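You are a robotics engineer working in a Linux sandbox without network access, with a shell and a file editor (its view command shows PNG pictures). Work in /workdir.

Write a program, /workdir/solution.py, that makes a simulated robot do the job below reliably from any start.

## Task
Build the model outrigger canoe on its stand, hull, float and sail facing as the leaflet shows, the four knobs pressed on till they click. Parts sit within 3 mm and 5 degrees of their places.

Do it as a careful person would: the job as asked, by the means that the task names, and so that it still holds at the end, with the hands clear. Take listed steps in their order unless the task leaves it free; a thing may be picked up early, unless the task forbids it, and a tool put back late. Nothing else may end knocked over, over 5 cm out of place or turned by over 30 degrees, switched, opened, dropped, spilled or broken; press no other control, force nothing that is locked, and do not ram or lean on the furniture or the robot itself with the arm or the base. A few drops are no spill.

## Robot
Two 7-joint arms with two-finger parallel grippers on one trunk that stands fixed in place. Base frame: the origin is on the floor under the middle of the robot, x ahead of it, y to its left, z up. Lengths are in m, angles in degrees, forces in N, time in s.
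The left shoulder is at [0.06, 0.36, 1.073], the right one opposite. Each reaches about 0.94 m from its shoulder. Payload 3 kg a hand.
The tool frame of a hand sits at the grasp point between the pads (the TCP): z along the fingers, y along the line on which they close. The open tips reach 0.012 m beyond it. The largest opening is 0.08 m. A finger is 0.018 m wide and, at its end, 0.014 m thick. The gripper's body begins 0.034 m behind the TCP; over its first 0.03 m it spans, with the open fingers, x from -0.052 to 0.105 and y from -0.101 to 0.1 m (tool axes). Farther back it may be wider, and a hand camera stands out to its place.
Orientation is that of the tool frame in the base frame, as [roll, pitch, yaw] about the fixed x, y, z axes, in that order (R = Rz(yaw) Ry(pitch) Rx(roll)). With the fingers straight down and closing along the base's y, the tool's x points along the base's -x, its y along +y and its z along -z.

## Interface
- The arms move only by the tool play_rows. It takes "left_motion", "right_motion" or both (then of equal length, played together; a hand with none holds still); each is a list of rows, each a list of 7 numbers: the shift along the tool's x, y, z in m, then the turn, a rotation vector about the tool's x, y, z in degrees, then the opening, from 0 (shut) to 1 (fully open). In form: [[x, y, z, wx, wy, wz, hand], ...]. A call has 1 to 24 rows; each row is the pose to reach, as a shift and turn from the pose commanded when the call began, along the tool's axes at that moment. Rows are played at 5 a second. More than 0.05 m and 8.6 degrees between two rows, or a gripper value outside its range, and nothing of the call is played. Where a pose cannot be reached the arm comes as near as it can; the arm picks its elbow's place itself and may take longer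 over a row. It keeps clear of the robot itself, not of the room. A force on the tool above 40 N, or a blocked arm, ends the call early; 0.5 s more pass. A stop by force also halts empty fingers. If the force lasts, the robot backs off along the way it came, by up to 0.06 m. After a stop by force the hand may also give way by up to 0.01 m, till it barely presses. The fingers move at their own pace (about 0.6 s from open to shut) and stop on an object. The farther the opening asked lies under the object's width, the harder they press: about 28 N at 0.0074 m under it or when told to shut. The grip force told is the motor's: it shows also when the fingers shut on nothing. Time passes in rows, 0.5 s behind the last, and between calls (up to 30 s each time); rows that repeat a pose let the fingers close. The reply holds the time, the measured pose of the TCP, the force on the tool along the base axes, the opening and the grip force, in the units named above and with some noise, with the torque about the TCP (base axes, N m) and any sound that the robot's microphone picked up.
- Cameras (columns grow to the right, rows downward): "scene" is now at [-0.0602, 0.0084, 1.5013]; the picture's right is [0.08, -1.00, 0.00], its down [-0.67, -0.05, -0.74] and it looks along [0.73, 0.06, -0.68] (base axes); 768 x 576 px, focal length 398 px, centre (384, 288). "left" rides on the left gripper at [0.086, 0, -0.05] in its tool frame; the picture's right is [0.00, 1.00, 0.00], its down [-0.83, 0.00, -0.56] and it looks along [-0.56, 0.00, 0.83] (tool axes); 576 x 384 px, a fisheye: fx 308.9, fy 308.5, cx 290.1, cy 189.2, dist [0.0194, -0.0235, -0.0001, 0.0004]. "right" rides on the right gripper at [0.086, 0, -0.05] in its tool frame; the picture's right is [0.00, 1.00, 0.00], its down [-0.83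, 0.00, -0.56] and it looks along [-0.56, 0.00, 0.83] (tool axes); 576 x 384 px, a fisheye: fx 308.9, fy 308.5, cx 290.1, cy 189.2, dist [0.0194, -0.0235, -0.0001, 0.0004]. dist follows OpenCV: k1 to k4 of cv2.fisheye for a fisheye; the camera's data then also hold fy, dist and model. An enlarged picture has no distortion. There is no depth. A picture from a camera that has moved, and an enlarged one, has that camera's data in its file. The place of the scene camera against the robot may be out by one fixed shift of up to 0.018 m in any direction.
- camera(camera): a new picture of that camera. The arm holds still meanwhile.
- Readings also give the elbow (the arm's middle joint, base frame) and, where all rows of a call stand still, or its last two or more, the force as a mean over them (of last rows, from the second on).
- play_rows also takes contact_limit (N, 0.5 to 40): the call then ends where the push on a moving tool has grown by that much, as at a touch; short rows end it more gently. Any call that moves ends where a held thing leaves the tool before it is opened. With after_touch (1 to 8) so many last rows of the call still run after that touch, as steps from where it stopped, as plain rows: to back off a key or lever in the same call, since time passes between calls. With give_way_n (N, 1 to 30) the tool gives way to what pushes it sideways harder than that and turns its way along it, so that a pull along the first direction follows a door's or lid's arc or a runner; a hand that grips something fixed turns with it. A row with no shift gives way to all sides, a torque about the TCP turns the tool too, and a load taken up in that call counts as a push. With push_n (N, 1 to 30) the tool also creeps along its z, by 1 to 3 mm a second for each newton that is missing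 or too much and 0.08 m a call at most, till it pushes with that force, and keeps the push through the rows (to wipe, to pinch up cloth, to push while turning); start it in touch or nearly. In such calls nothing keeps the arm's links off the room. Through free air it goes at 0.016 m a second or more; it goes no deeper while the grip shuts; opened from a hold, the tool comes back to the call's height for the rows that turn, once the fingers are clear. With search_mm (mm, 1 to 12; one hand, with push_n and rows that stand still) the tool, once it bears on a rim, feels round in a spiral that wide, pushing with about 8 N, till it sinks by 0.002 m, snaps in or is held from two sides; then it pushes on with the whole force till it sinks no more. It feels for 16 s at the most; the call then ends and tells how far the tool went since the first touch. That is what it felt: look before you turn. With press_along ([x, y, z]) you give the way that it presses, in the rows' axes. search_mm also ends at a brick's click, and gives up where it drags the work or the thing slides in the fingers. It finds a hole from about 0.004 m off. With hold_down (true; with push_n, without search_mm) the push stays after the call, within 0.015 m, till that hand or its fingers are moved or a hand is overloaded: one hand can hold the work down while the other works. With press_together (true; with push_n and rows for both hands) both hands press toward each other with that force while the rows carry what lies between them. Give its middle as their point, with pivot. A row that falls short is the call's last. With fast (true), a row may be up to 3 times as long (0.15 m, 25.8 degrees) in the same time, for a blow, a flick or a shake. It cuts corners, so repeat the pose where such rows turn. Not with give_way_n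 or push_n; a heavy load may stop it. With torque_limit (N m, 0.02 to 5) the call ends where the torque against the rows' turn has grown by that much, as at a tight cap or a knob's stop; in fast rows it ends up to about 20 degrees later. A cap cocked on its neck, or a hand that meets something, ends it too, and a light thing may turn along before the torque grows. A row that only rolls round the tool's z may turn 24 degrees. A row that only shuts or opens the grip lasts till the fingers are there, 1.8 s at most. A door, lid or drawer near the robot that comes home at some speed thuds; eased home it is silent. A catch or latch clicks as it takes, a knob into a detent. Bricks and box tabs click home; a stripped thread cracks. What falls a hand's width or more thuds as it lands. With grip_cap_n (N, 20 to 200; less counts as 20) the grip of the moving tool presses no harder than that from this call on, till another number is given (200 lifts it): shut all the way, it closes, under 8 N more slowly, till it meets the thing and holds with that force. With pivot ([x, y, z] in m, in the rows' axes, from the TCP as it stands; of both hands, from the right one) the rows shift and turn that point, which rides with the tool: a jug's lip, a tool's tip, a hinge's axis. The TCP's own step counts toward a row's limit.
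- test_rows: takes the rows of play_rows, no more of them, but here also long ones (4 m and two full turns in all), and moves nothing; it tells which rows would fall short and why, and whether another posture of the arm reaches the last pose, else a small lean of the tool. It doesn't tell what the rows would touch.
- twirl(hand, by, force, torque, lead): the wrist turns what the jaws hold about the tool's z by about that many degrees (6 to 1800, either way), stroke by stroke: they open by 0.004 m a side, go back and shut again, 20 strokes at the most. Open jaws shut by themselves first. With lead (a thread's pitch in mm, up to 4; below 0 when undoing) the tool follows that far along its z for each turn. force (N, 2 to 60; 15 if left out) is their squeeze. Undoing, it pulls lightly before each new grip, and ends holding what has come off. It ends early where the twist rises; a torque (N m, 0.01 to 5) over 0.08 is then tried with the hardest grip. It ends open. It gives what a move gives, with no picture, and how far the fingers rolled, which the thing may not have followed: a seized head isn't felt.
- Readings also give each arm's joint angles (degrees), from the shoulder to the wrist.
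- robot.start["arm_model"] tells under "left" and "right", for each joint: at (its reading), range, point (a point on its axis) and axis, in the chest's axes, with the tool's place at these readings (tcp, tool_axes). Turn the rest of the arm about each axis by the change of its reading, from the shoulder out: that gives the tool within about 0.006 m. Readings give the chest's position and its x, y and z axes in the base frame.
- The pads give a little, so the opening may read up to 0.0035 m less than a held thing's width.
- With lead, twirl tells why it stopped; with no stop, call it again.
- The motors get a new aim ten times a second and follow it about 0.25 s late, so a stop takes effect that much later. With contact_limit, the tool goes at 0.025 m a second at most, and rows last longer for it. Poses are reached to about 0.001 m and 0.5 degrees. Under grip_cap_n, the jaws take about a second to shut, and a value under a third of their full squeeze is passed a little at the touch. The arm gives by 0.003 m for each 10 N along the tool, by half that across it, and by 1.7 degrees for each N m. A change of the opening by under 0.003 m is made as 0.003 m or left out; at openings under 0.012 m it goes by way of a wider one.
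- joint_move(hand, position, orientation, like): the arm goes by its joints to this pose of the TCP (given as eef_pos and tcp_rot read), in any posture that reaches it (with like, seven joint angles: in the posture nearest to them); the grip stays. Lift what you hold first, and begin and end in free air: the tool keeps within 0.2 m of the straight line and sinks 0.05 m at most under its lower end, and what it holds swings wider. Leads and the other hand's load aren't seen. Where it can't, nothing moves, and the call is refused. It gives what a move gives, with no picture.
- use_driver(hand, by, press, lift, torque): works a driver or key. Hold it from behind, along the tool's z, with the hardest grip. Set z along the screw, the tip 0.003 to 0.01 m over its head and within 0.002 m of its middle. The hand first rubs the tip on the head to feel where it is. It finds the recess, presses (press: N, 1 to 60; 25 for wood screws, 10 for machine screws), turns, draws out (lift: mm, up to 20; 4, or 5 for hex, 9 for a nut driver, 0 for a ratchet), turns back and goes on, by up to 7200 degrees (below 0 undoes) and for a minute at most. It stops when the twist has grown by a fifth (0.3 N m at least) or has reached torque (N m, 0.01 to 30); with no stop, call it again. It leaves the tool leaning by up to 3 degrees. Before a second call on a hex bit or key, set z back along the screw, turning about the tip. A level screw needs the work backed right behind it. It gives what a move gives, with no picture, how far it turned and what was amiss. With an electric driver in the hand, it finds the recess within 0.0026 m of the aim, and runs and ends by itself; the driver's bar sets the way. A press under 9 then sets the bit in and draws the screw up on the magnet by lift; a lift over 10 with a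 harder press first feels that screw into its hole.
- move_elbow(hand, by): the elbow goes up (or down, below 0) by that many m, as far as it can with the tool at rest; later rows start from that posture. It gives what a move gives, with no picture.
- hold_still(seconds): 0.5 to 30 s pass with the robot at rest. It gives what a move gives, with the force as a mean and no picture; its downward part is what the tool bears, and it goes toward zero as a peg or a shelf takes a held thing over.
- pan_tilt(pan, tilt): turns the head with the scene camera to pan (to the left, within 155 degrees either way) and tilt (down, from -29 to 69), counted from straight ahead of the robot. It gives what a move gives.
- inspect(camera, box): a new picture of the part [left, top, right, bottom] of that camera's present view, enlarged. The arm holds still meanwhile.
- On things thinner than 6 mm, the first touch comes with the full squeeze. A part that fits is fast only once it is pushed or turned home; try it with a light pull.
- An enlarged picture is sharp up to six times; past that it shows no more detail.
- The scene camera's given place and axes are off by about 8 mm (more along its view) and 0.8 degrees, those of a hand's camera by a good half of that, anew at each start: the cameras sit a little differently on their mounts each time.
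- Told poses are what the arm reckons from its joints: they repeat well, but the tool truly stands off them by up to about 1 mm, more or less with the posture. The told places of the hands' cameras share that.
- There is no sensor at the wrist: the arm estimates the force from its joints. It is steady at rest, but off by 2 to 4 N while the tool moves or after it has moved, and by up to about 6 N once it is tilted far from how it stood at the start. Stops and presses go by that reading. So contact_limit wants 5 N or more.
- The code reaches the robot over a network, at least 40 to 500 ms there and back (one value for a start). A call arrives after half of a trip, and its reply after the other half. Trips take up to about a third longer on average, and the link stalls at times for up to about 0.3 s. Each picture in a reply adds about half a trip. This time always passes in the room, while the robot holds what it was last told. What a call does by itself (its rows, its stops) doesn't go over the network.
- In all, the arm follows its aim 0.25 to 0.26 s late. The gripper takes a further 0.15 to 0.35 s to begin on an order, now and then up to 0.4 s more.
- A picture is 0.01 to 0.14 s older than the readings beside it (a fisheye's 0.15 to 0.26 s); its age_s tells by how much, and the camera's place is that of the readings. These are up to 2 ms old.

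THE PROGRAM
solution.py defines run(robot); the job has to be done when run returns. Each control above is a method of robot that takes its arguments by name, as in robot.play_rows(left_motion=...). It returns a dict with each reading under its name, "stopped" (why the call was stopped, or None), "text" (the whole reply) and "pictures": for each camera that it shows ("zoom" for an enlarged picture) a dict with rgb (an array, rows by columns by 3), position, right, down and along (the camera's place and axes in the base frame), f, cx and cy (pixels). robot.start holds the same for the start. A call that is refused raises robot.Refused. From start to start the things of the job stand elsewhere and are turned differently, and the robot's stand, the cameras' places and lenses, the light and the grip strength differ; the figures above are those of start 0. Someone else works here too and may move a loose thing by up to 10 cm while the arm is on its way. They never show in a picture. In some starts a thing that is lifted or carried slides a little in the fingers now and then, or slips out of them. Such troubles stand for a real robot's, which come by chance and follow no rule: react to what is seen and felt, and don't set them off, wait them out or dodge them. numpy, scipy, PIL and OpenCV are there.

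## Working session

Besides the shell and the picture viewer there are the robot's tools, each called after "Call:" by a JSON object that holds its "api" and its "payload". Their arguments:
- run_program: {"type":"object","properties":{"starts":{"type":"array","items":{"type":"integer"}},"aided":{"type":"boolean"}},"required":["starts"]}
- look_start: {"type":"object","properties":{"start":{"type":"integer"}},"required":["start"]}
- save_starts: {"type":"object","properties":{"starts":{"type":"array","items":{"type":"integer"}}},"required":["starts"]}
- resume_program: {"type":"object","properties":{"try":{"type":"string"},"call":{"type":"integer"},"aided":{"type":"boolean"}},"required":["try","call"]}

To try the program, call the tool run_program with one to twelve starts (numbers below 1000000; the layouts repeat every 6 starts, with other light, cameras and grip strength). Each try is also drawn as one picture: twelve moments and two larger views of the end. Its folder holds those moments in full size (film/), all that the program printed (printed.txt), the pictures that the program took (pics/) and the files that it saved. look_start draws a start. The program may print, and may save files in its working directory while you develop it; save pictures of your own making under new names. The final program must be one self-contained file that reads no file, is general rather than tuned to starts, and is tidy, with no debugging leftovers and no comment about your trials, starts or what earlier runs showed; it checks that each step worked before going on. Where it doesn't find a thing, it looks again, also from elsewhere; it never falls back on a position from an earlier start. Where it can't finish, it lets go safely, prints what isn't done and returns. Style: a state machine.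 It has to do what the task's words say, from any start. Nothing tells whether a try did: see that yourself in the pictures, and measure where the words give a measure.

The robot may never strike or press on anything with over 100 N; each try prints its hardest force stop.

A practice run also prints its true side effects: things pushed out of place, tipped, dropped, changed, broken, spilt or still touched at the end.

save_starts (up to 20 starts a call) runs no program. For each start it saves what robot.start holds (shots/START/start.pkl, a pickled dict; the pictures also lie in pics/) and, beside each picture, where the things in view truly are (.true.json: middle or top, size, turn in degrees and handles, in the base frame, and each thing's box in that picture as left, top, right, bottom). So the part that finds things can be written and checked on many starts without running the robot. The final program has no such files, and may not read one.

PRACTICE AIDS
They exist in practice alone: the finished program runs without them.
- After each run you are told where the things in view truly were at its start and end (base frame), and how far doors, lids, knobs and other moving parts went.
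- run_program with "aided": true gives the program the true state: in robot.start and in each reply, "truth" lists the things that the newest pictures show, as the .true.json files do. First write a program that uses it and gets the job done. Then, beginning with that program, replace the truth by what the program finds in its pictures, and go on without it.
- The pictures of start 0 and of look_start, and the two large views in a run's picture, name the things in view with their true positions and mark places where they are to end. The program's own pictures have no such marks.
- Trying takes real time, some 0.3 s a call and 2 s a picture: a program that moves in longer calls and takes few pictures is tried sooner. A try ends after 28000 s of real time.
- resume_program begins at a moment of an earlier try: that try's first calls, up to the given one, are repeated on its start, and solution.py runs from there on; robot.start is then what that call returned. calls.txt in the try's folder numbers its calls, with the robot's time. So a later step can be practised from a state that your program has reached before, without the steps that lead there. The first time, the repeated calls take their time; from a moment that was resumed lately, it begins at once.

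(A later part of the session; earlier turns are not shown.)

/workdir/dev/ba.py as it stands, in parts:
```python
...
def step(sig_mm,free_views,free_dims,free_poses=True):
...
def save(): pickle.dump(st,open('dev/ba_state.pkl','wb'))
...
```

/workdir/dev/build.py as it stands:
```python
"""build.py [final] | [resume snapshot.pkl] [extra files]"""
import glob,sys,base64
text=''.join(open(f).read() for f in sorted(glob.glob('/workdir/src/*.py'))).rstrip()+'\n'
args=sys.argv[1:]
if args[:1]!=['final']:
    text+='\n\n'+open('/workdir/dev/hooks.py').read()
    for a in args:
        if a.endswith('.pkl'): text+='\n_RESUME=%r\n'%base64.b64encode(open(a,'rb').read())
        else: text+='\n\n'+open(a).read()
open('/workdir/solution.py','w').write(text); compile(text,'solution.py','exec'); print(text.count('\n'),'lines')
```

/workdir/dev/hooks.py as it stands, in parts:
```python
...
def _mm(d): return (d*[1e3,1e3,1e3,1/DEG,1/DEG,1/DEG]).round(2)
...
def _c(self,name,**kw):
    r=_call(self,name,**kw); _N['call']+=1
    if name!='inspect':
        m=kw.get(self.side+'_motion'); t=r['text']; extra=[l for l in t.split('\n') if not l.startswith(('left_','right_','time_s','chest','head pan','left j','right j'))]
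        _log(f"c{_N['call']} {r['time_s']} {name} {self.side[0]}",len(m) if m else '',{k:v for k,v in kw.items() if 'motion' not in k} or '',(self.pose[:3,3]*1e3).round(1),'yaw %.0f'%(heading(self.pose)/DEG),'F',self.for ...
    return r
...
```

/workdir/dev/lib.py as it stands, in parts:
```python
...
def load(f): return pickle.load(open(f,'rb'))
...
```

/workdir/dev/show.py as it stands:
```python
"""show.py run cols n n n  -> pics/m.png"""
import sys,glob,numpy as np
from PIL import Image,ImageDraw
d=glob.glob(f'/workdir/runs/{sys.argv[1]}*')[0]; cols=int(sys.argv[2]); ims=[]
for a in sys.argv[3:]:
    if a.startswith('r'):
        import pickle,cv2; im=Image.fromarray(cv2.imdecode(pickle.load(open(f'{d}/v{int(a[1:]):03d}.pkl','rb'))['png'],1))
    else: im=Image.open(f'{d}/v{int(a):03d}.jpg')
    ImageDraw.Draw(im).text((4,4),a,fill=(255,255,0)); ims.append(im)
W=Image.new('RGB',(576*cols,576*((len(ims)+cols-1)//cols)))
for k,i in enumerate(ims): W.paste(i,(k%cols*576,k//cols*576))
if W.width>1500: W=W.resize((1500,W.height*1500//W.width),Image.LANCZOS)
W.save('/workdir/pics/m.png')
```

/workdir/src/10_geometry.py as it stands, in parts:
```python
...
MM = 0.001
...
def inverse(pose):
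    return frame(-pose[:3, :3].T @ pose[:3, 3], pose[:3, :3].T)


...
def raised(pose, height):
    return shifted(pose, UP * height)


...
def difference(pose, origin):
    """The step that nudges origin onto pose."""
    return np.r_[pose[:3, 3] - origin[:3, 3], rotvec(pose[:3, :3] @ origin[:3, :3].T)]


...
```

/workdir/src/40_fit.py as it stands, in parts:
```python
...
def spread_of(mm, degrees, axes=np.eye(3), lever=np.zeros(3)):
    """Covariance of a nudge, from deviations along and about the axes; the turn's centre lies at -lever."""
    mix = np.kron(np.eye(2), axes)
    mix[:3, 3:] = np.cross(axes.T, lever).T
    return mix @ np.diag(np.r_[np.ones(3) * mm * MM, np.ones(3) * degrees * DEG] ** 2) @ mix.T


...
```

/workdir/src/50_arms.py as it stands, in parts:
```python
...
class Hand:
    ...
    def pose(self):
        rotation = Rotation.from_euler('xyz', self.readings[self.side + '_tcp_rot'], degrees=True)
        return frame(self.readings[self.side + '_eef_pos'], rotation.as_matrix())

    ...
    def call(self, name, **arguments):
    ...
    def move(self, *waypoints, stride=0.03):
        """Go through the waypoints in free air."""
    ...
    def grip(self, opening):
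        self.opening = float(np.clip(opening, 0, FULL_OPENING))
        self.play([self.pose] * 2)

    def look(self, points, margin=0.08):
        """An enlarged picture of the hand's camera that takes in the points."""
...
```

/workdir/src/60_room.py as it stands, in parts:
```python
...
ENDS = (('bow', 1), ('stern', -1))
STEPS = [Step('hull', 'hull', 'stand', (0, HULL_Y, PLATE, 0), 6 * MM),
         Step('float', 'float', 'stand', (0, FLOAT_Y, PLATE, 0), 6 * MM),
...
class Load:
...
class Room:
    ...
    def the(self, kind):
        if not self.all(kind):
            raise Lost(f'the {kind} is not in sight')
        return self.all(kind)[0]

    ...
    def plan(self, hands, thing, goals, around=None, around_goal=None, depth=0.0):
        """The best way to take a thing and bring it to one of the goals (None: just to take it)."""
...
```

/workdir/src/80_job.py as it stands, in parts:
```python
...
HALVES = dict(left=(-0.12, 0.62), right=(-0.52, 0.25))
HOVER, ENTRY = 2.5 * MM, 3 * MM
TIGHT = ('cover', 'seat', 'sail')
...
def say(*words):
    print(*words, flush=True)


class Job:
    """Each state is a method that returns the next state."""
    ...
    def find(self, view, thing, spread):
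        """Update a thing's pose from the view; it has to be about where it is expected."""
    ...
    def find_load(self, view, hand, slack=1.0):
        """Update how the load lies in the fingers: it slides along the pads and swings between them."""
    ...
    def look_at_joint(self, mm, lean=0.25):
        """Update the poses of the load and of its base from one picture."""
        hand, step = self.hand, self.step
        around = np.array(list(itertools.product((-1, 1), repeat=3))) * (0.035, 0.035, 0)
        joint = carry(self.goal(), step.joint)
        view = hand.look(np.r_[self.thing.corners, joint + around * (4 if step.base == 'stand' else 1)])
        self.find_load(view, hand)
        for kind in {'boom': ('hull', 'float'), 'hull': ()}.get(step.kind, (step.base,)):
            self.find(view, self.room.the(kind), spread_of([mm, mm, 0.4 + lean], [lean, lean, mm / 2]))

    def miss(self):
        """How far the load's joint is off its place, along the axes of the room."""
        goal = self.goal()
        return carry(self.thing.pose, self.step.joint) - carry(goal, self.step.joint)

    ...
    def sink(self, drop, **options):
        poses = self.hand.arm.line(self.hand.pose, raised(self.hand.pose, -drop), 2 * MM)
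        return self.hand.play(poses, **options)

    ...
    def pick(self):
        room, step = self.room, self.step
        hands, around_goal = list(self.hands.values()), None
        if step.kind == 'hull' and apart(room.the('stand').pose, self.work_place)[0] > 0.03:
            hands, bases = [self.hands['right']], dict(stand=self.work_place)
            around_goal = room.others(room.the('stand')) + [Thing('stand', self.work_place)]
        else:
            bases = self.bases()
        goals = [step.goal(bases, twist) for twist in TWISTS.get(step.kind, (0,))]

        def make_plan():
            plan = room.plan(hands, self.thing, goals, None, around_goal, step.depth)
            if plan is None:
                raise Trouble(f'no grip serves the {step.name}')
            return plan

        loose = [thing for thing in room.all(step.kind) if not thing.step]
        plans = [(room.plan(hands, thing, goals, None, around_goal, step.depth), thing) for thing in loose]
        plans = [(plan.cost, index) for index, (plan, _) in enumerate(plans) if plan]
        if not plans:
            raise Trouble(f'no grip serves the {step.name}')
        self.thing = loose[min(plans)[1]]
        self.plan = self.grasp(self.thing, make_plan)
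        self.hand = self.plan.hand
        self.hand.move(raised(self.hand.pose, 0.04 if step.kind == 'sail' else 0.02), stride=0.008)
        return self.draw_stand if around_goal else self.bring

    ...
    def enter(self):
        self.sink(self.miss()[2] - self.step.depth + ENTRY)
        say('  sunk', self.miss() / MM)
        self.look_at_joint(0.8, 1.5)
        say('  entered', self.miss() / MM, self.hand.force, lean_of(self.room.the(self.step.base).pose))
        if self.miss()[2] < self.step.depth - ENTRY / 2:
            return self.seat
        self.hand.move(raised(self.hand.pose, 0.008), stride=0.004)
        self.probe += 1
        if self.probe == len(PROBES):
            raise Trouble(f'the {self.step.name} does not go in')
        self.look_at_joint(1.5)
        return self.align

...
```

View /workdir/runs/017_start0/film.png

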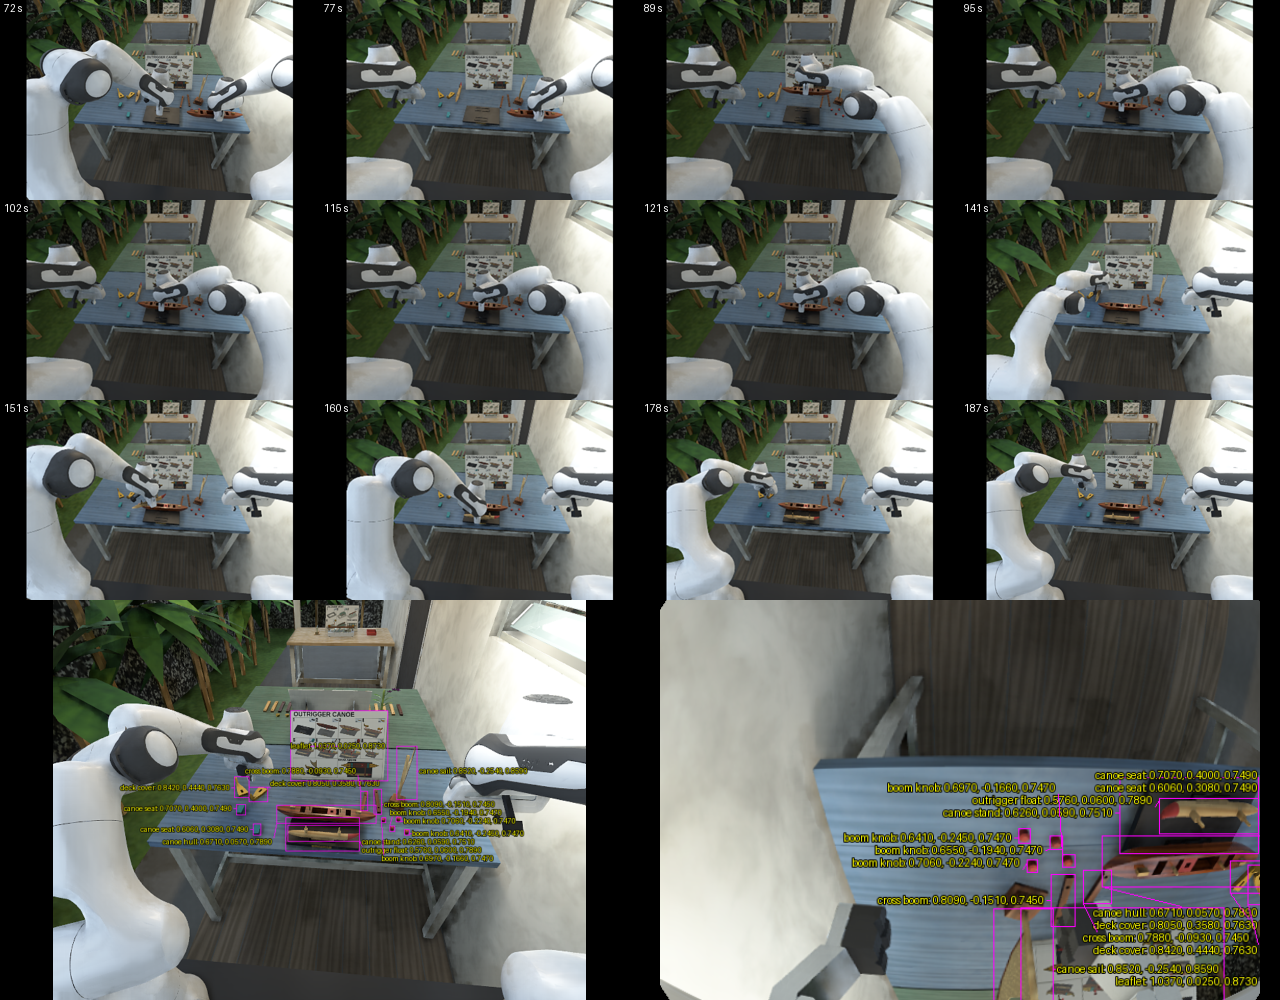

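```bash
cd /workdir && cat > dev/x.py <<'E'
def _x(self):
    h=self.hand
    for i in range(3):
        v=h.look(self.thing.corners,0.3)
        try: self.find_load(v,h)
        except Trouble as t: say(t)
        say(' in tool',_mm(difference(h.load.in_tool,inverse(self.plan.grip))),h.width,h.readings[h.side+'_grip_force'])
        h.call('hold_still',seconds=2)
        if i==1: h.move(raised(h.pose,0.01))
Job.bring=_x
E
python3 dev/build.py runs/017_start0/s0101_bring.pkl dev/x.py
```

```text
1569 lines
```

Call:
{"api": "resume_program", "payload": {"try": "017_start0", "call": 101}}

```text
start 0: the program ran to its end; ended at 195 s after 7 calls; force stops 0; side effects: cn cover0 is still touched; picture: runs/018_start0/film.png
truly, at the start (base frame, m): canoe stand middle [0.804, 0.092, 0.751], turned -93.0 degrees; canoe hull middle [0.643, 0.061, 0.772], turned -81.0 degrees; outrigger float middle [0.865, 0.28, 0.772], turned 0.0 degrees; canoe sail middle [0.852, -0.254, 0.859], turned 155.0 degrees; deck cover middle [0.826, 0.35, 0.763], turned 163.0 degrees; canoe seat middle [0.606, 0.308, 0.749], turned -85.0 degrees; cross boom middle [0.788, -0.093, 0.745], turned -10.0 degrees; deck cover middle [0.842, 0.444, 0.763], turned 35.0 degrees; canoe seat middle [0.707, 0.4, 0.749], turned -92.0 degrees; cross boom middle [0.809, -0.151, 0.745], turned 2.0 degrees; boom knob middle [0.655, -0.194, 0.747], turned 160.0 degrees; boom knob middle [0.641, -0.245, 0.747], turned 145.0 degrees; boom knob middle [0.697, -0.166, 0.747], turned 165.0 degrees; boom knob middle [0.706, -0.224, 0.747], turned 162.0 degrees; mast holder middle [0.796, -0.229, 0.756], turned 155.0 degrees; leaflet middle [1.037, 0.025, 0.873], turned -88.0 degrees
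truly, at the end (base frame, m): canoe stand middle [0.626, 0.059, 0.751], turned -92.0 degrees; canoe hull middle [0.671, 0.057, 0.789], turned -92.0 degrees; outrigger float middle [0.576, 0.06, 0.789], turned -92.0 degrees; canoe sail middle [0.852, -0.254, 0.859], turned 155.0 degrees; deck cover middle [0.824, 0.35, 0.777], turned 164.0 degrees; canoe seat middle [0.606, 0.308, 0.749], turned -85.0 degrees; cross boom middle [0.788, -0.093, 0.745], turned -10.0 degrees; deck cover middle [0.842, 0.444, 0.763], turned 35.0 degrees; canoe seat middle [0.707, 0.4, 0.749], turned -92.0 degrees; cross boom middle [0.809, -0.151, 0.745], turned 2.0 degrees; boom knob middle [0.655, -0.194, 0.747], turned 160.0 degrees; boom knob middle [0.641, -0.245, 0.747], turned 145.0 degrees; boom knob middle [0.697, -0.166, 0.747], turned 165.0 degrees; boom knob middle [0.706, -0.224, 0.747], turned 162.0 degrees; leaflet middle [1.037, 0.025, 0.873], turned -88.0 degrees
```

```bash
cd /workdir && cat runs/018*/log.txt | cut -c1-170; python3 dev/show.py 018 3 1 2 3
```

```text
c102 view 1 left f=301
   fit cover q 0.40 c 0.81 n 247 d [-2.38  0.39 -7.53  1.62  7.04 -0.4 ] sd 0.12 at [822.8 350.3 751.8] 163.1 [ 7.  -1.7]
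   fit cover q 0.83 c 0.91 n 221 d [ -1.25   0.61 -17.03   0.11  -0.03   0.2 ] sd 0.12 at [823.9 350.5 742.3] 163.7 [-0.1 -0.2]
SAY  in tool [-1.38 -0.2  17.36  0.11  0.   -0.2 ] 0.0073 28.1
c103 186.6 hold_still l  {'seconds': 2} [787.  361.1 793.7] yaw 164 F [ 1.4 -1.3 -0.5] w 7.0 j3 26 j7 -182 ey 0.43 
c104 view 2 left f=337
   fit cover q 0.81 c 0.93 n 249 d [-0.05 -0.1   0.02  0.01  0.04 -0.03] sd 0.11 at [824.1 350.3 742.4] 163.7 [-0.  -0.2]
SAY  in tool [-1.4  -0.09 17.34  0.11 -0.03 -0.16] 0.007 27.7
c105 190.2 hold_still l  {'seconds': 2} [787.  361.1 793.7] yaw 164 F [ 1.4 -1.2 -0.5] w 7.0 j3 26 j7 -182 ey 0.43 
c106 191.3 play_rows l 1  [787.1 361.4 803.7] yaw 164 F [ 0.5 -0.9  0.6] w 7.0 j3 26 j7 -182 ey 0.43 
c107 view 3 left f=336
   fit cover q 0.84 c 0.91 n 245 d [-0.01  0.03  0.   -0.02  0.1  -0.09] sd 0.11 at [824.2 350.6 752.4] 163.6 [ 0.1 -0.2]
SAY  in tool [-1.42 -0.11 17.34  0.06 -0.12 -0.08] 0.007 27.8
c108 194.9 hold_still l  {'seconds': 2} [787.  361.3 803.7] yaw 164 F [ 0.5 -1.1  0.9] w 7.0 j3 26 j7 -182 ey 0.43 
```

View /workdir/pics/m.png

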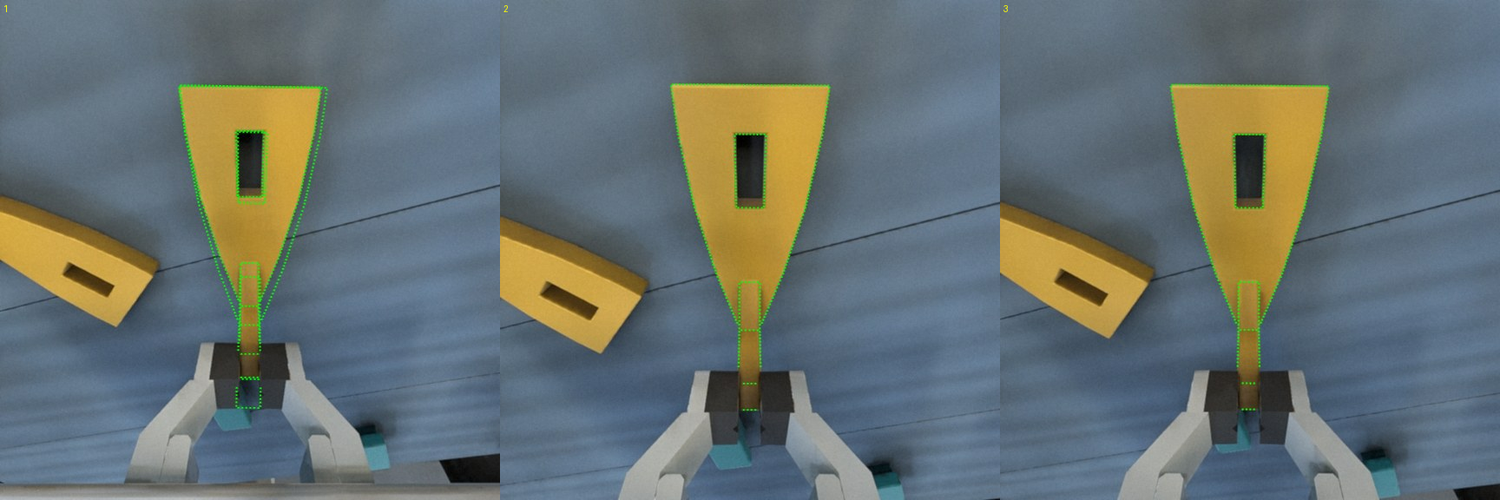

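```bash
cd /workdir && sed -i "s/'w %.1f'%(self.width\*1e3)/'w %.1f g %.0f'%(self.width*1e3,r[self.side+'_grip_force'])/" dev/hooks.py && cat > dev/x.py <<'E'
def _x(self):
    h=self.hands['left']; h.load=None; h.opening=0.0195
    for rep in range(3):
        h.grip(0)
        for i in range(4): h.call('hold_still',seconds=0.5)
        if rep==1: h.move(raised(h.pose,0.02),stride=0.008); h.move(raised(h.pose,-0.02),stride=0.008)
        h.grip(0.0195)
Job.bring=_x
E
python3 dev/build.py runs/017_start0/s0101_bring.pkl dev/x.py; grep "^c7[6-9]\|^c8[01]" runs/017*/log.txt | cut -c1-150
```

```text
1567 lines
c76 view 15 left f=250
c77 140.9 play_rows l 2  [848.7 279.2 776.2] yaw 0 F [0.2 0.  2. ] w 35.9 j3 -1 j7 6 ey 0.33 
c78 142.3 play_rows l 3  [849.4 280.  763.7] yaw 1 F [0.6 0.3 2.3] w 35.9 j3 -1 j7 6 ey 0.33 
c79 143.9 play_rows l 2  [849.5 280.1 763.8] yaw 1 F [0.2 0.3 3.2] w 22.6 j3 -1 j7 6 ey 0.33 
c80 145.5 play_rows l 3  [848.9 280.3 783.6] yaw 1 F [ 0.8  0.4 -0.6] w 22.6 j3 -1 j7 6 ey 0.33 
c81 151.1 play_rows l 20  [604.4 153.7 891.4] yaw -56 F [2.1 0.  1. ] w 22.6 j3 11 j7 -31 ey 0.31 
```

Call:
{"api": "resume_program", "payload": {"try": "017_start0", "call": 99}}

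```text
start 0: the program ran to its end; ended at 208 s after 20 calls; force stops 0; side effects: none; picture: runs/019_start0/film.png
truly, at the start (base frame, m): canoe stand middle [0.804, 0.092, 0.751], turned -93.0 degrees; canoe hull middle [0.643, 0.061, 0.772], turned -81.0 degrees; outrigger float middle [0.865, 0.28, 0.772], turned 0.0 degrees; canoe sail middle [0.852, -0.254, 0.859], turned 155.0 degrees; deck cover middle [0.826, 0.35, 0.763], turned 163.0 degrees; canoe seat middle [0.606, 0.308, 0.749], turned -85.0 degrees; cross boom middle [0.788, -0.093, 0.745], turned -10.0 degrees; deck cover middle [0.842, 0.444, 0.763], turned 35.0 degrees; canoe seat middle [0.707, 0.4, 0.749], turned -92.0 degrees; cross boom middle [0.809, -0.151, 0.745], turned 2.0 degrees; boom knob middle [0.655, -0.194, 0.747], turned 160.0 degrees; boom knob middle [0.641, -0.245, 0.747], turned 145.0 degrees; boom knob middle [0.697, -0.166, 0.747], turned 165.0 degrees; boom knob middle [0.706, -0.224, 0.747], turned 162.0 degrees; mast holder middle [0.796, -0.229, 0.756], turned 155.0 degrees; leaflet middle [1.037, 0.025, 0.873], turned -88.0 degrees
truly, at the end (base frame, m): canoe stand middle [0.626, 0.059, 0.751], turned -92.0 degrees; canoe hull middle [0.671, 0.057, 0.789], turned -92.0 degrees; outrigger float middle [0.576, 0.061, 0.789], turned -92.0 degrees; canoe sail middle [0.852, -0.254, 0.859], turned 155.0 degrees; deck cover middle [0.825, 0.35, 0.763], turned 163.0 degrees; canoe seat middle [0.606, 0.308, 0.749], turned -85.0 degrees; cross boom middle [0.788, -0.093, 0.745], turned -10.0 degrees; deck cover middle [0.842, 0.444, 0.763], turned 35.0 degrees; canoe seat middle [0.707, 0.4, 0.749], turned -92.0 degrees; cross boom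 middle [0.809, -0.151, 0.745], turned 2.0 degrees; boom knob middle [0.655, -0.194, 0.747], turned 160.0 degrees; boom knob middle [0.641, -0.245, 0.747], turned 145.0 degrees; boom knob middle [0.697, -0.166, 0.747], turned 165.0 degrees; boom knob middle [0.706, -0.224, 0.747], turned 162.0 degrees; leaflet middle [1.037, 0.025, 0.873], turned -88.0 degrees
```

```bash
cd /workdir && cat runs/019*/log.txt | cut -c1-170
```

```text
c102 181.6 play_rows l 2  [787.3 361.4 774. ] yaw 163 F [0.3 0.6 1.1] w 8.1 g 28 j3 25 j7 -183 ey 0.43 
c103 182.9 hold_still l  {'seconds': 0.5} [787.3 361.4 774. ] yaw 163 F [0.2 0.6 1. ] w 8.1 g 28 j3 25 j7 -183 ey 0.43 
c104 184.2 hold_still l  {'seconds': 0.5} [787.3 361.4 774. ] yaw 163 F [0.3 0.6 1. ] w 8.1 g 27 j3 25 j7 -183 ey 0.43 
c105 185.5 hold_still l  {'seconds': 0.5} [787.3 361.4 774. ] yaw 163 F [0.2 0.7 1.1] w 8.1 g 28 j3 25 j7 -183 ey 0.43 
c106 186.8 hold_still l  {'seconds': 0.5} [787.3 361.4 774. ] yaw 163 F [0.3 0.6 1.1] w 8.1 g 28 j3 25 j7 -183 ey 0.43 
c107 188.4 play_rows l 2  [787.3 361.4 774. ] yaw 163 F [0.2 0.6 1.1] w 20.0 g 0 j3 25 j7 -183 ey 0.43 
c108 190.1 play_rows l 2  [787.3 361.4 774. ] yaw 163 F [0.2 0.7 1.1] w 8.1 g 28 j3 25 j7 -183 ey 0.43 
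c109 191.4 hold_still l  {'seconds': 0.5} [787.3 361.4 774. ] yaw 163 F [0.3 0.7 1.1] w 8.1 g 28 j3 25 j7 -183 ey 0.43 
c110 192.7 hold_still l  {'seconds': 0.5} [787.3 361.4 774. ] yaw 163 F [0.2 0.6 1.1] w 8.1 g 28 j3 25 j7 -183 ey 0.43 
c111 194.0 hold_still l  {'seconds': 0.5} [787.3 361.4 774. ] yaw 163 F [0.2 0.7 1.1] w 8.1 g 28 j3 25 j7 -183 ey 0.43 
c112 195.3 hold_still l  {'seconds': 0.5} [787.3 361.4 774. ] yaw 163 F [0.1 0.7 1.1] w 8.1 g 28 j3 25 j7 -183 ey 0.43 
c113 196.7 play_rows l 3  [787.1 361.6 793.6] yaw 163 F [ 0.5  1.1 -1.9] w 8.1 g 28 j3 26 j7 -183 ey 0.43 
c114 198.2 play_rows l 3  [787.4 361.3 774.1] yaw 163 F [ 0.   1.2 -0.6] w 8.1 g 28 j3 26 j7 -183 ey 0.43 
c115 199.6 play_rows l 2  [787.4 361.3 774. ] yaw 163 F [ 0.1  1.3 -0.4] w 20.0 g 0 j3 26 j7 -183 ey 0.43 
c116 201.2 play_rows l 2  [787.4 361.3 773.9] yaw 163 F [ 0.   1.2 -0.4] w 8.1 g 28 j3 26 j7 -183 ey 0.43 
c117 202.5 hold_still l  {'seconds': 0.5} [787.4 361.3 773.9] yaw 163 F [ 0.1  1.2 -0.5] w 8.1 g 28 j3 26 j7 -183 ey 0.43 
c118 203.8 hold_still l  {'seconds': 0.5} [787.4 361.3 773.9] yaw 163 F [ 0.1  1.2 -0.5] w 8.1 g 28 j3 26 j7 -183 ey 0.43 
c119 205.1 hold_still l  {'seconds': 0.5} [787.4 361.3 773.9] yaw 163 F [ 0.1  1.2 -0.5] w 8.1 g 28 j3 26 j7 -183 ey 0.43 
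c120 206.4 hold_still l  {'seconds': 0.5} [787.4 361.3 773.9] yaw 163 F [ 0.1  1.2 -0.4] w 8.1 g 28 j3 26 j7 -183 ey 0.43 
c121 207.9 play_rows l 2  [787.4 361.3 774. ] yaw 163 F [ 0.1  1.2 -0.4] w 20.0 g 0 j3 26 j7 -183 ey 0.43 
```

```bash
cd /workdir && cat > dev/x.py <<'E'
def _x(self):
    h=self.hands['left']; load=h.load; h.load=None; h.opening=0.0195; home=h.pose; th=self.thing; th.pose=home@load.in_tool
    for rep in range(4):
        h.grip(0); h.load=Load(th,inverse(h.pose)@th.pose,h.width)
        for dz in (0.02,0.06):
            h.move(raised(h.pose,dz),stride=0.008 if dz<0.03 else 0.02)
            self.find_load(h.look(th.corners,0.3),h)
            say(' in tool',_mm(difference(h.load.in_tool,inverse(self.plan.grip))),h.width)
            if h.load.in_tool[2,3]>load.in_tool[2,3]+0.005: break
        h.move(raised(h.pose,0.7405-th.pose[2,3]),stride=0.01)
        h.load=None; h.grip(0.0195); h.move(th.pose@self.plan.grip)
Job.bring=_x
E
python3 dev/build.py runs/017_start0/s0101_bring.pkl dev/x.py
```

```text
1571 lines
```

Call:
{"api": "resume_program", "payload": {"try": "017_start0", "call": 99}}

```text
start 0: the program ran to its end; ended at 225 s after 32 calls; force stops 0; side effects: none; picture: runs/020_start0/film.png
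truly, at the start (base frame, m): canoe stand middle [0.804, 0.092, 0.751], turned -93.0 degrees; canoe hull middle [0.643, 0.061, 0.772], turned -81.0 degrees; outrigger float middle [0.865, 0.28, 0.772], turned 0.0 degrees; canoe sail middle [0.852, -0.254, 0.859], turned 155.0 degrees; deck cover middle [0.826, 0.35, 0.763], turned 163.0 degrees; canoe seat middle [0.606, 0.308, 0.749], turned -85.0 degrees; cross boom middle [0.788, -0.093, 0.745], turned -10.0 degrees; deck cover middle [0.842, 0.444, 0.763], turned 35.0 degrees; canoe seat middle [0.707, 0.4, 0.749], turned -92.0 degrees; cross boom middle [0.809, -0.151, 0.745], turned 2.0 degrees; boom knob middle [0.655, -0.194, 0.747], turned 160.0 degrees; boom knob middle [0.641, -0.245, 0.747], turned 145.0 degrees; boom knob middle [0.697, -0.166, 0.747], turned 165.0 degrees; boom knob middle [0.706, -0.224, 0.747], turned 162.0 degrees; mast holder middle [0.796, -0.229, 0.756], turned 155.0 degrees; leaflet middle [1.037, 0.025, 0.873], turned -88.0 degrees
truly, at the end (base frame, m): canoe stand middle [0.626, 0.059, 0.751], turned -92.0 degrees; canoe hull middle [0.671, 0.057, 0.789], turned -92.0 degrees; outrigger float middle [0.576, 0.061, 0.789], turned -92.0 degrees; canoe sail middle [0.852, -0.254, 0.859], turned 155.0 degrees; deck cover middle [0.825, 0.35, 0.763], turned 162.0 degrees; canoe seat middle [0.606, 0.308, 0.749], turned -85.0 degrees; cross boom middle [0.788, -0.093, 0.745], turned -10.0 degrees; deck cover middle [0.842, 0.444, 0.763], turned 35.0 degrees; canoe seat middle [0.707, 0.4, 0.749], turned -92.0 degrees; cross boom middle [0.809, -0.151, 0.745], turned 2.0 degrees; boom knob middle [0.655, -0.194, 0.747], turned 160.0 degrees; boom knob middle [0.641, -0.245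, 0.747], turned 145.0 degrees; boom knob middle [0.697, -0.166, 0.747], turned 165.0 degrees; boom knob middle [0.706, -0.224, 0.747], turned 162.0 degrees; leaflet middle [1.037, 0.025, 0.873], turned -88.0 degrees
```

```bash
cd /workdir && grep -v "view\|fit" runs/020*/log.txt | cut -c1-150
```

```text
c102 181.6 play_rows l 2  [787.3 361.4 774. ] yaw 163 F [0.3 0.6 1.1] w 8.1 g 28 j3 25 j7 -183 ey 0.43 
c103 183.0 play_rows l 3  [786.7 361.4 793.5] yaw 163 F [0.7 0.1 0.3] w 8.1 g 28 j3 26 j7 -183 ey 0.43 
SAY  in tool [ 0.44  0.13  1.06 -0.08  0.04  0.1 ] 0.0081
c105 185.3 play_rows l 3  [786.9 361.2 853.4] yaw 163 F [ 1.9  0.  -0.2] w 8.1 g 28 j3 28 j7 -184 ey 0.43 
SAY  in tool [ 0.41  0.14  1.1  -0.02 -0.14  0.02] 0.0081
c107 188.6 play_rows l 8  [787.1 361.  775.6] yaw 163 F [ 0.3 -0.5 -0.2] w 8.1 g 28 j3 26 j7 -183 ey 0.43 
c108 190.2 play_rows l 2  [787.4 361.1 775.9] yaw 163 F [ 0.4 -0.4  0. ] w 20.0 g 0 j3 26 j7 -183 ey 0.43 
c109 191.2 play_rows l 1  [787.4 361.2 775. ] yaw 163 F [ 0.9 -0.9  0.7] w 20.0 g 0 j3 26 j7 -183 ey 0.43 
c110 192.8 play_rows l 2  [787.4 361.3 775. ] yaw 163 F [ 0.8 -1.   0.7] w 8.1 g 28 j3 26 j7 -183 ey 0.43 
c111 194.2 play_rows l 3  [787.8 361.1 794.6] yaw 163 F [ 0.6  1.6 -0.1] w 8.1 g 28 j3 26 j7 -183 ey 0.43 
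SAY  in tool [ 0.44  0.15  2.12 -0.03 -0.01  0.09] 0.0081
c113 196.9 play_rows l 4  [787.4 360.8 853.9] yaw 163 F [ 0.8  0.5 -1.7] w 8.1 g 28 j3 28 j7 -184 ey 0.43 
SAY  in tool [ 0.42  0.12  2.15  0.   -0.12  0.02] 0.0081
c115 200.1 play_rows l 8  [787.6 360.6 777.8] yaw 163 F [1.1 0.1 0.7] w 8.1 g 28 j3 26 j7 -182 ey 0.43 
c116 201.5 play_rows l 2  [787.4 360.9 777.7] yaw 163 F [1.2 0.  0.7] w 20.0 g 0 j3 26 j7 -182 ey 0.43 
c117 202.5 play_rows l 1  [788.5 359.9 775.6] yaw 163 F [0.8 0.8 0.9] w 20.0 g 0 j3 26 j7 -182 ey 0.43 
c118 204.2 play_rows l 2  [788.6 360.  775.7] yaw 163 F [0.9 0.9 1. ] w 8.1 g 28 j3 26 j7 -182 ey 0.43 
c119 205.6 play_rows l 3  [787.9 360.4 795.8] yaw 163 F [ 0.7 -1.2 -0.7] w 8.1 g 28 j3 26 j7 -183 ey 0.43 
SAY  in tool [-0.71  0.11  2.8   0.   -0.2   0.12] 0.0081
c121 207.9 play_rows l 3  [788.1 360.7 855.1] yaw 163 F [-0.6  1.5 -0.5] w 8.1 g 28 j3 28 j7 -184 ey 0.43 
SAY  in tool [-0.7   0.07  3.    0.12 -0.14  0.11] 0.0081
c123 211.1 play_rows l 8  [788.5 360.3 778.4] yaw 163 F [ 0.4 -1.1  1.3] w 8.1 g 28 j3 26 j7 -183 ey 0.43 
c124 212.6 play_rows l 2  [788.4 360.4 778.5] yaw 163 F [ 0.4 -1.1  1.4] w 20.0 g 0 j3 26 j7 -183 ey 0.43 
c125 213.6 play_rows l 1  [788.5 360.2 775.4] yaw 163 F [1.6 0.2 1.3] w 20.0 g 0 j3 26 j7 -183 ey 0.43 
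c126 215.2 play_rows l 2  [788.4 360.6 775.5] yaw 163 F [ 0.8 -0.1  1.5] w 8.1 g 28 j3 26 j7 -182 ey 0.43 
c127 216.6 play_rows l 3  [787.9 360.7 795.2] yaw 163 F [-0.4  1.5  0.5] w 8.1 g 28 j3 26 j7 -183 ey 0.43 
SAY  in tool [-0.5   0.11  2.28  0.01  0.41  0.1 ] 0.0081
c129 218.9 play_rows l 3  [787.5 360.2 854.4] yaw 163 F [ 0.8  1.1 -1.1] w 8.1 g 28 j3 28 j7 -183 ey 0.43 
SAY  in tool [-0.51  0.07  2.41  0.13  0.35  0.05] 0.0081
c131 222.1 play_rows l 8  [788.  360.  778.3] yaw 163 F [ 1.  -2.1 -0.8] w 8.1 g 27 j3 26 j7 -182 ey 0.43 
c132 223.5 play_rows l 2  [787.9 360.2 778.3] yaw 163 F [ 1.  -2.  -0.7] w 20.0 g 0 j3 26 j7 -182 ey 0.43 
c133 224.6 play_rows l 1  [788.1 360.2 775.4] yaw 163 F [ 0.6 -0.9 -0.1] w 20.0 g 0 j3 26 j7 -182 ey 0.43 
```

```bash
cd /workdir && python3 - <<'E'
p='src/80_job.py'; s=open(p).read()
s=s.replace('''            self.find(view, self.room.the(kind), spread_of([mm, mm, 0.4 + lean], [lean, lean, mm / 2]))''','''            give = 0.15 if kind == 'stand' else lean
            self.find(view, self.room.the(kind), spread_of([mm, mm, 0.4 + give], [give, give, mm / 2]))''')
s=s.replace("HOVER, ENTRY = 2.5 * MM, 3 * MM","HOVER, ENTRY = 2.5 * MM, 4 * MM")
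s=s.replace("self.sink(self.miss()[2] - self.step.depth + ENTRY)","self.sink(self.miss()[2] - (self.step.depth - ENTRY) * (self.step.base != 'stand'))")
s=s.replace("if self.miss()[2] < self.step.depth - ENTRY / 2:","if self.miss()[2] < self.step.depth - 2.8 * MM:")
s=s.replace("        return self.draw_stand if around_goal else self.bring","        self.find_load(self.hand.look(self.thing.corners, 0.2), self.hand)\n        return self.draw_stand if around_goal else self.bring")
open(p,'w').write(s)
p='src/60_room.py'; s=open(p).read()
s=s.replace("PLATE, 0), 6 * MM","PLATE, 0), 6.5 * MM")
open(p,'w').write(s)
E
python3 dev/build.py runs/017_start0/s0093_choose.pkl
cat > dev/l.sh <<'E'
#!/bin/bash
# l.sh run [pattern]: the log without plain moves
grep -v "play_rows.*[0-9] $\| view " /workdir/runs/$1*/log.txt | cut -c1-${2:-150}
E
chmod +x dev/l.sh
```

```text
1559 lines
```

Call:
{"api": "resume_program", "payload": {"try": "017_start0", "call": 93}}

```text
start 0: the program ran to its end; ended at 193 s after 12 calls; force stops 0; side effects: cn cover0 is still touched; picture: runs/021_start0/film.png
truly, at the start (base frame, m): canoe stand middle [0.804, 0.092, 0.751], turned -93.0 degrees; canoe hull middle [0.643, 0.061, 0.772], turned -81.0 degrees; outrigger float middle [0.865, 0.28, 0.772], turned 0.0 degrees; canoe sail middle [0.852, -0.254, 0.859], turned 155.0 degrees; deck cover middle [0.826, 0.35, 0.763], turned 163.0 degrees; canoe seat middle [0.606, 0.308, 0.749], turned -85.0 degrees; cross boom middle [0.788, -0.093, 0.745], turned -10.0 degrees; deck cover middle [0.842, 0.444, 0.763], turned 35.0 degrees; canoe seat middle [0.707, 0.4, 0.749], turned -92.0 degrees; cross boom middle [0.809, -0.151, 0.745], turned 2.0 degrees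; boom knob middle [0.655, -0.194, 0.747], turned 160.0 degrees; boom knob middle [0.641, -0.245, 0.747], turned 145.0 degrees; boom knob middle [0.697, -0.166, 0.747], turned 165.0 degrees; boom knob middle [0.706, -0.224, 0.747], turned 162.0 degrees; mast holder middle [0.796, -0.229, 0.756], turned 155.0 degrees; leaflet middle [1.037, 0.025, 0.873], turned -88.0 degrees
truly, at the end (base frame, m): canoe stand middle [0.626, 0.059, 0.751], turned -92.0 degrees; canoe hull middle [0.671, 0.057, 0.789], turned -92.0 degrees; outrigger float middle [0.568, 0.061, 0.79], turned -93.0 degrees; canoe sail middle [0.852, -0.254, 0.859], turned 155.0 degrees; deck cover middle [0.665, -0.092, 0.86], turned -92.0 degrees; canoe seat middle [0.606, 0.308, 0.749], turned -85.0 degrees; cross boom middle [0.788, -0.093, 0.745], turned -10.0 degrees; deck cover middle [0.842, 0.444, 0.763], turned 35.0 degrees; canoe seat middle [0.707, 0.4, 0.749], turned -92.0 degrees; cross boom middle [0.809, -0.151, 0.745], turned 2.0 degrees; boom knob middle [0.655, -0.194, 0.747], turned 160.0 degrees; boom knob middle [0.641, -0.245, 0.747], turned 145.0 degrees; boom knob middle [0.697, -0.166, 0.747], turned 165.0 degrees; boom knob middle [0.706, -0.224, 0.747], turned 162.0 degrees; mast holder middle [0.796, -0.229, 0.756], turned 155.0 degrees; leaflet middle [1.037, 0.025, 0.873], turned -88.0 degrees
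trouble: the hull is not where it was
```

```bash
cd /workdir && dev/l.sh 021 | head -100
```

```text
== choose float (call 93, 0s cpu)
== pick bow cover (call 93, 0s cpu)
   fit cover q 0.85 c 0.95 n 312 d [-0.24  0.44 -1.16 -0.1   0.05 -2.59] sd 0.12 at [826.  349.8 738.8] 163.2 [0.1 0.1]
   fit cover q 0.85 c 0.95 n 337 d [ 0.11 -0.32 -0.71  0.02  0.02 -0.06] sd 0.11 at [826.1 349.5 739.3] 163.2 [ 0. -0.]
   fit cover q 0.85 c 0.93 n 299 d [-0.15 -0.13 -0.22  0.03  0.11 -0.1 ] sd 0.09 at [825.4 349.7 758.4] 162.9 [ 0.1 -0. ]
== bring bow cover (call 102, 3s cpu)
   fit cover q 0.79 c 0.95 n 308 d [-0.1   0.06  0.04  0.12  0.12 -0.08] sd 0.09 at [665.  -91.2 835.8] -92.4 [0.1 0.4]
   fit hull q 0.94 c 0.14 n 48 d [ 0.5   0.8   0.24 -0.06  0.01  0.09] sd 0.87 at [671.2  57.6 756.2] -92.1 [0.  0.1]
SAY trouble: the hull is not where it was
```

```bash
cd /workdir && grep "^c" runs/021*/log.txt | tail -5 | cut -c1-150; python3 dev/show.py 021 2 4 r4; python3 - <<'E'
from PIL import Image
import glob
a=Image.open('/workdir/pics/m.png'); f=sorted(glob.glob('/workdir/runs/021_start0/film/*')); print(f[-4:])
b=Image.open(f[-1]); print(b.size)
W=Image.new('RGB',(1152,576+500)); W.paste(a,(0,0))
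for k,n in enumerate(f[-2:]): W.paste(Image.open(n).crop((200,120,560,430)).resize((576,496),Image.LANCZOS),(576*k,578))
W.save('/workdir/pics/m.png')
E
```

```text
c101 182.1 play_rows l 3  [786.9 361.6 793.4] yaw 163 F [ 1.6  0.4 -0.3] w 8.1 g 28 j3 26 j7 -183 ey 0.43 
c102 view 3 left f=337
c103 189.0 play_rows l 20  [716.3  77.6 888. ] yaw -136 F [ 1.9 -0.3  0.1] w 8.1 g 28 j3 22 j7 -103 ey 0.30 
c104 192.4 play_rows l 13  [ 663.4 -131.3  871. ] yaw -92 F [ 1.9 -0.8  2. ] w 8.1 g 28 j3 15 j7 -48 ey 0.19 
c105 view 4 left f=349
['/workdir/runs/021_start0/film/08_159s.png', '/workdir/runs/021_start0/film/09_167s.png', '/workdir/runs/021_start0/film/10_189s.png', '/workdir/runs/021_start0/film/11_193s.png']
(640, 400)
```

View /workdir/pics/m.png

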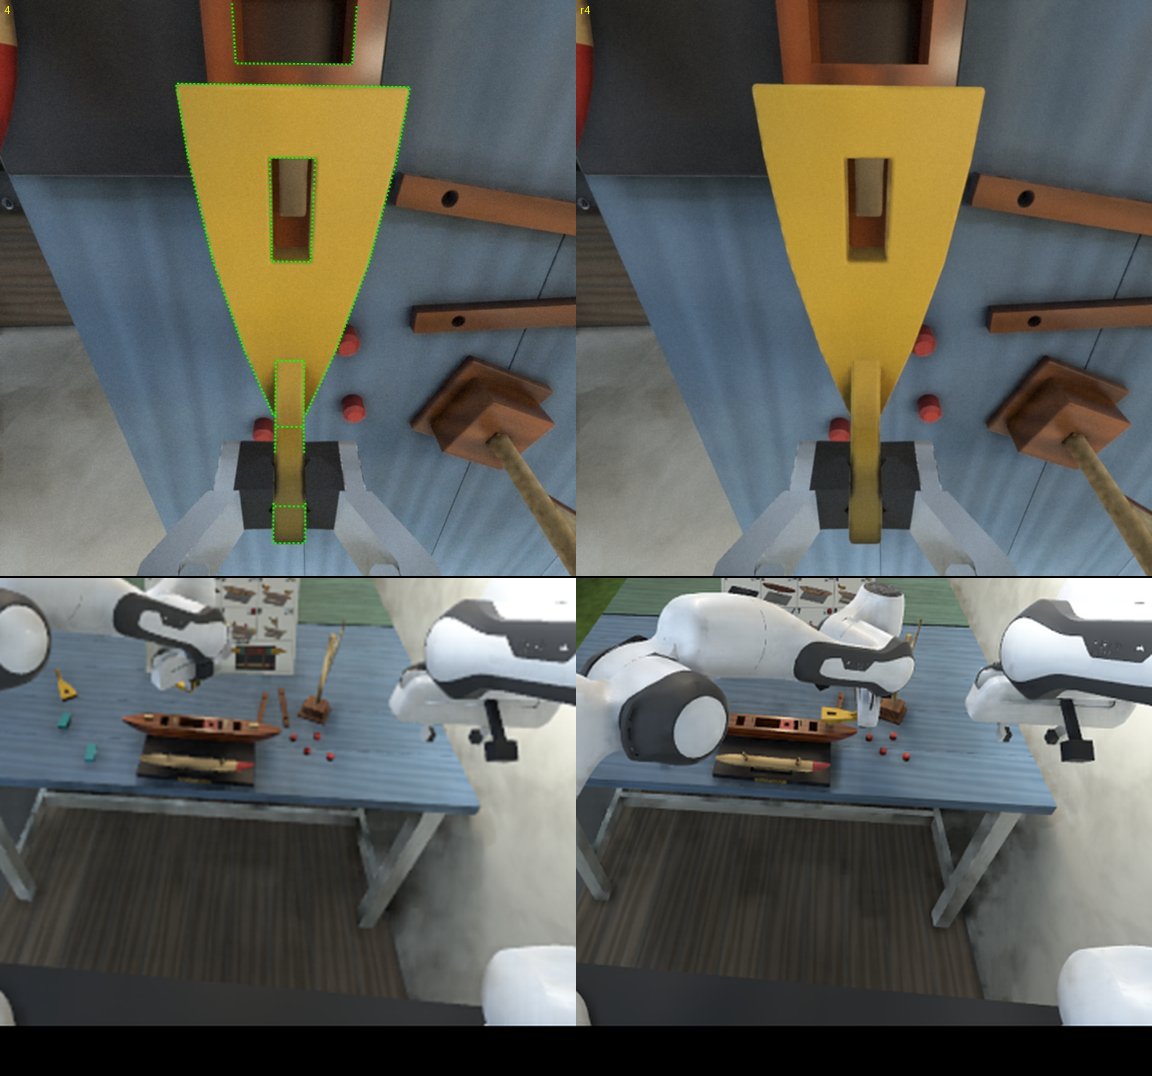

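```bash
cd /workdir && ls runs/021_start0/pics | grep png | tail -12; python3 - <<'E'
from PIL import Image
import glob
f=sorted(glob.glob('/workdir/runs/021_start0/film/*'))
W=Image.new('RGB',(1500,800))
for k,n in enumerate(f[-4:]): W.paste(Image.open(n).crop((240,190,400,275)).resize((750,400),Image.LANCZOS),(750*(k%2),400*(k//2)))
W.save('/workdir/pics/m.png')
E
```

```text
119_zoom.png
121_zoom.png
123_zoom.png
129_zoom.png
133_zoom.png
```

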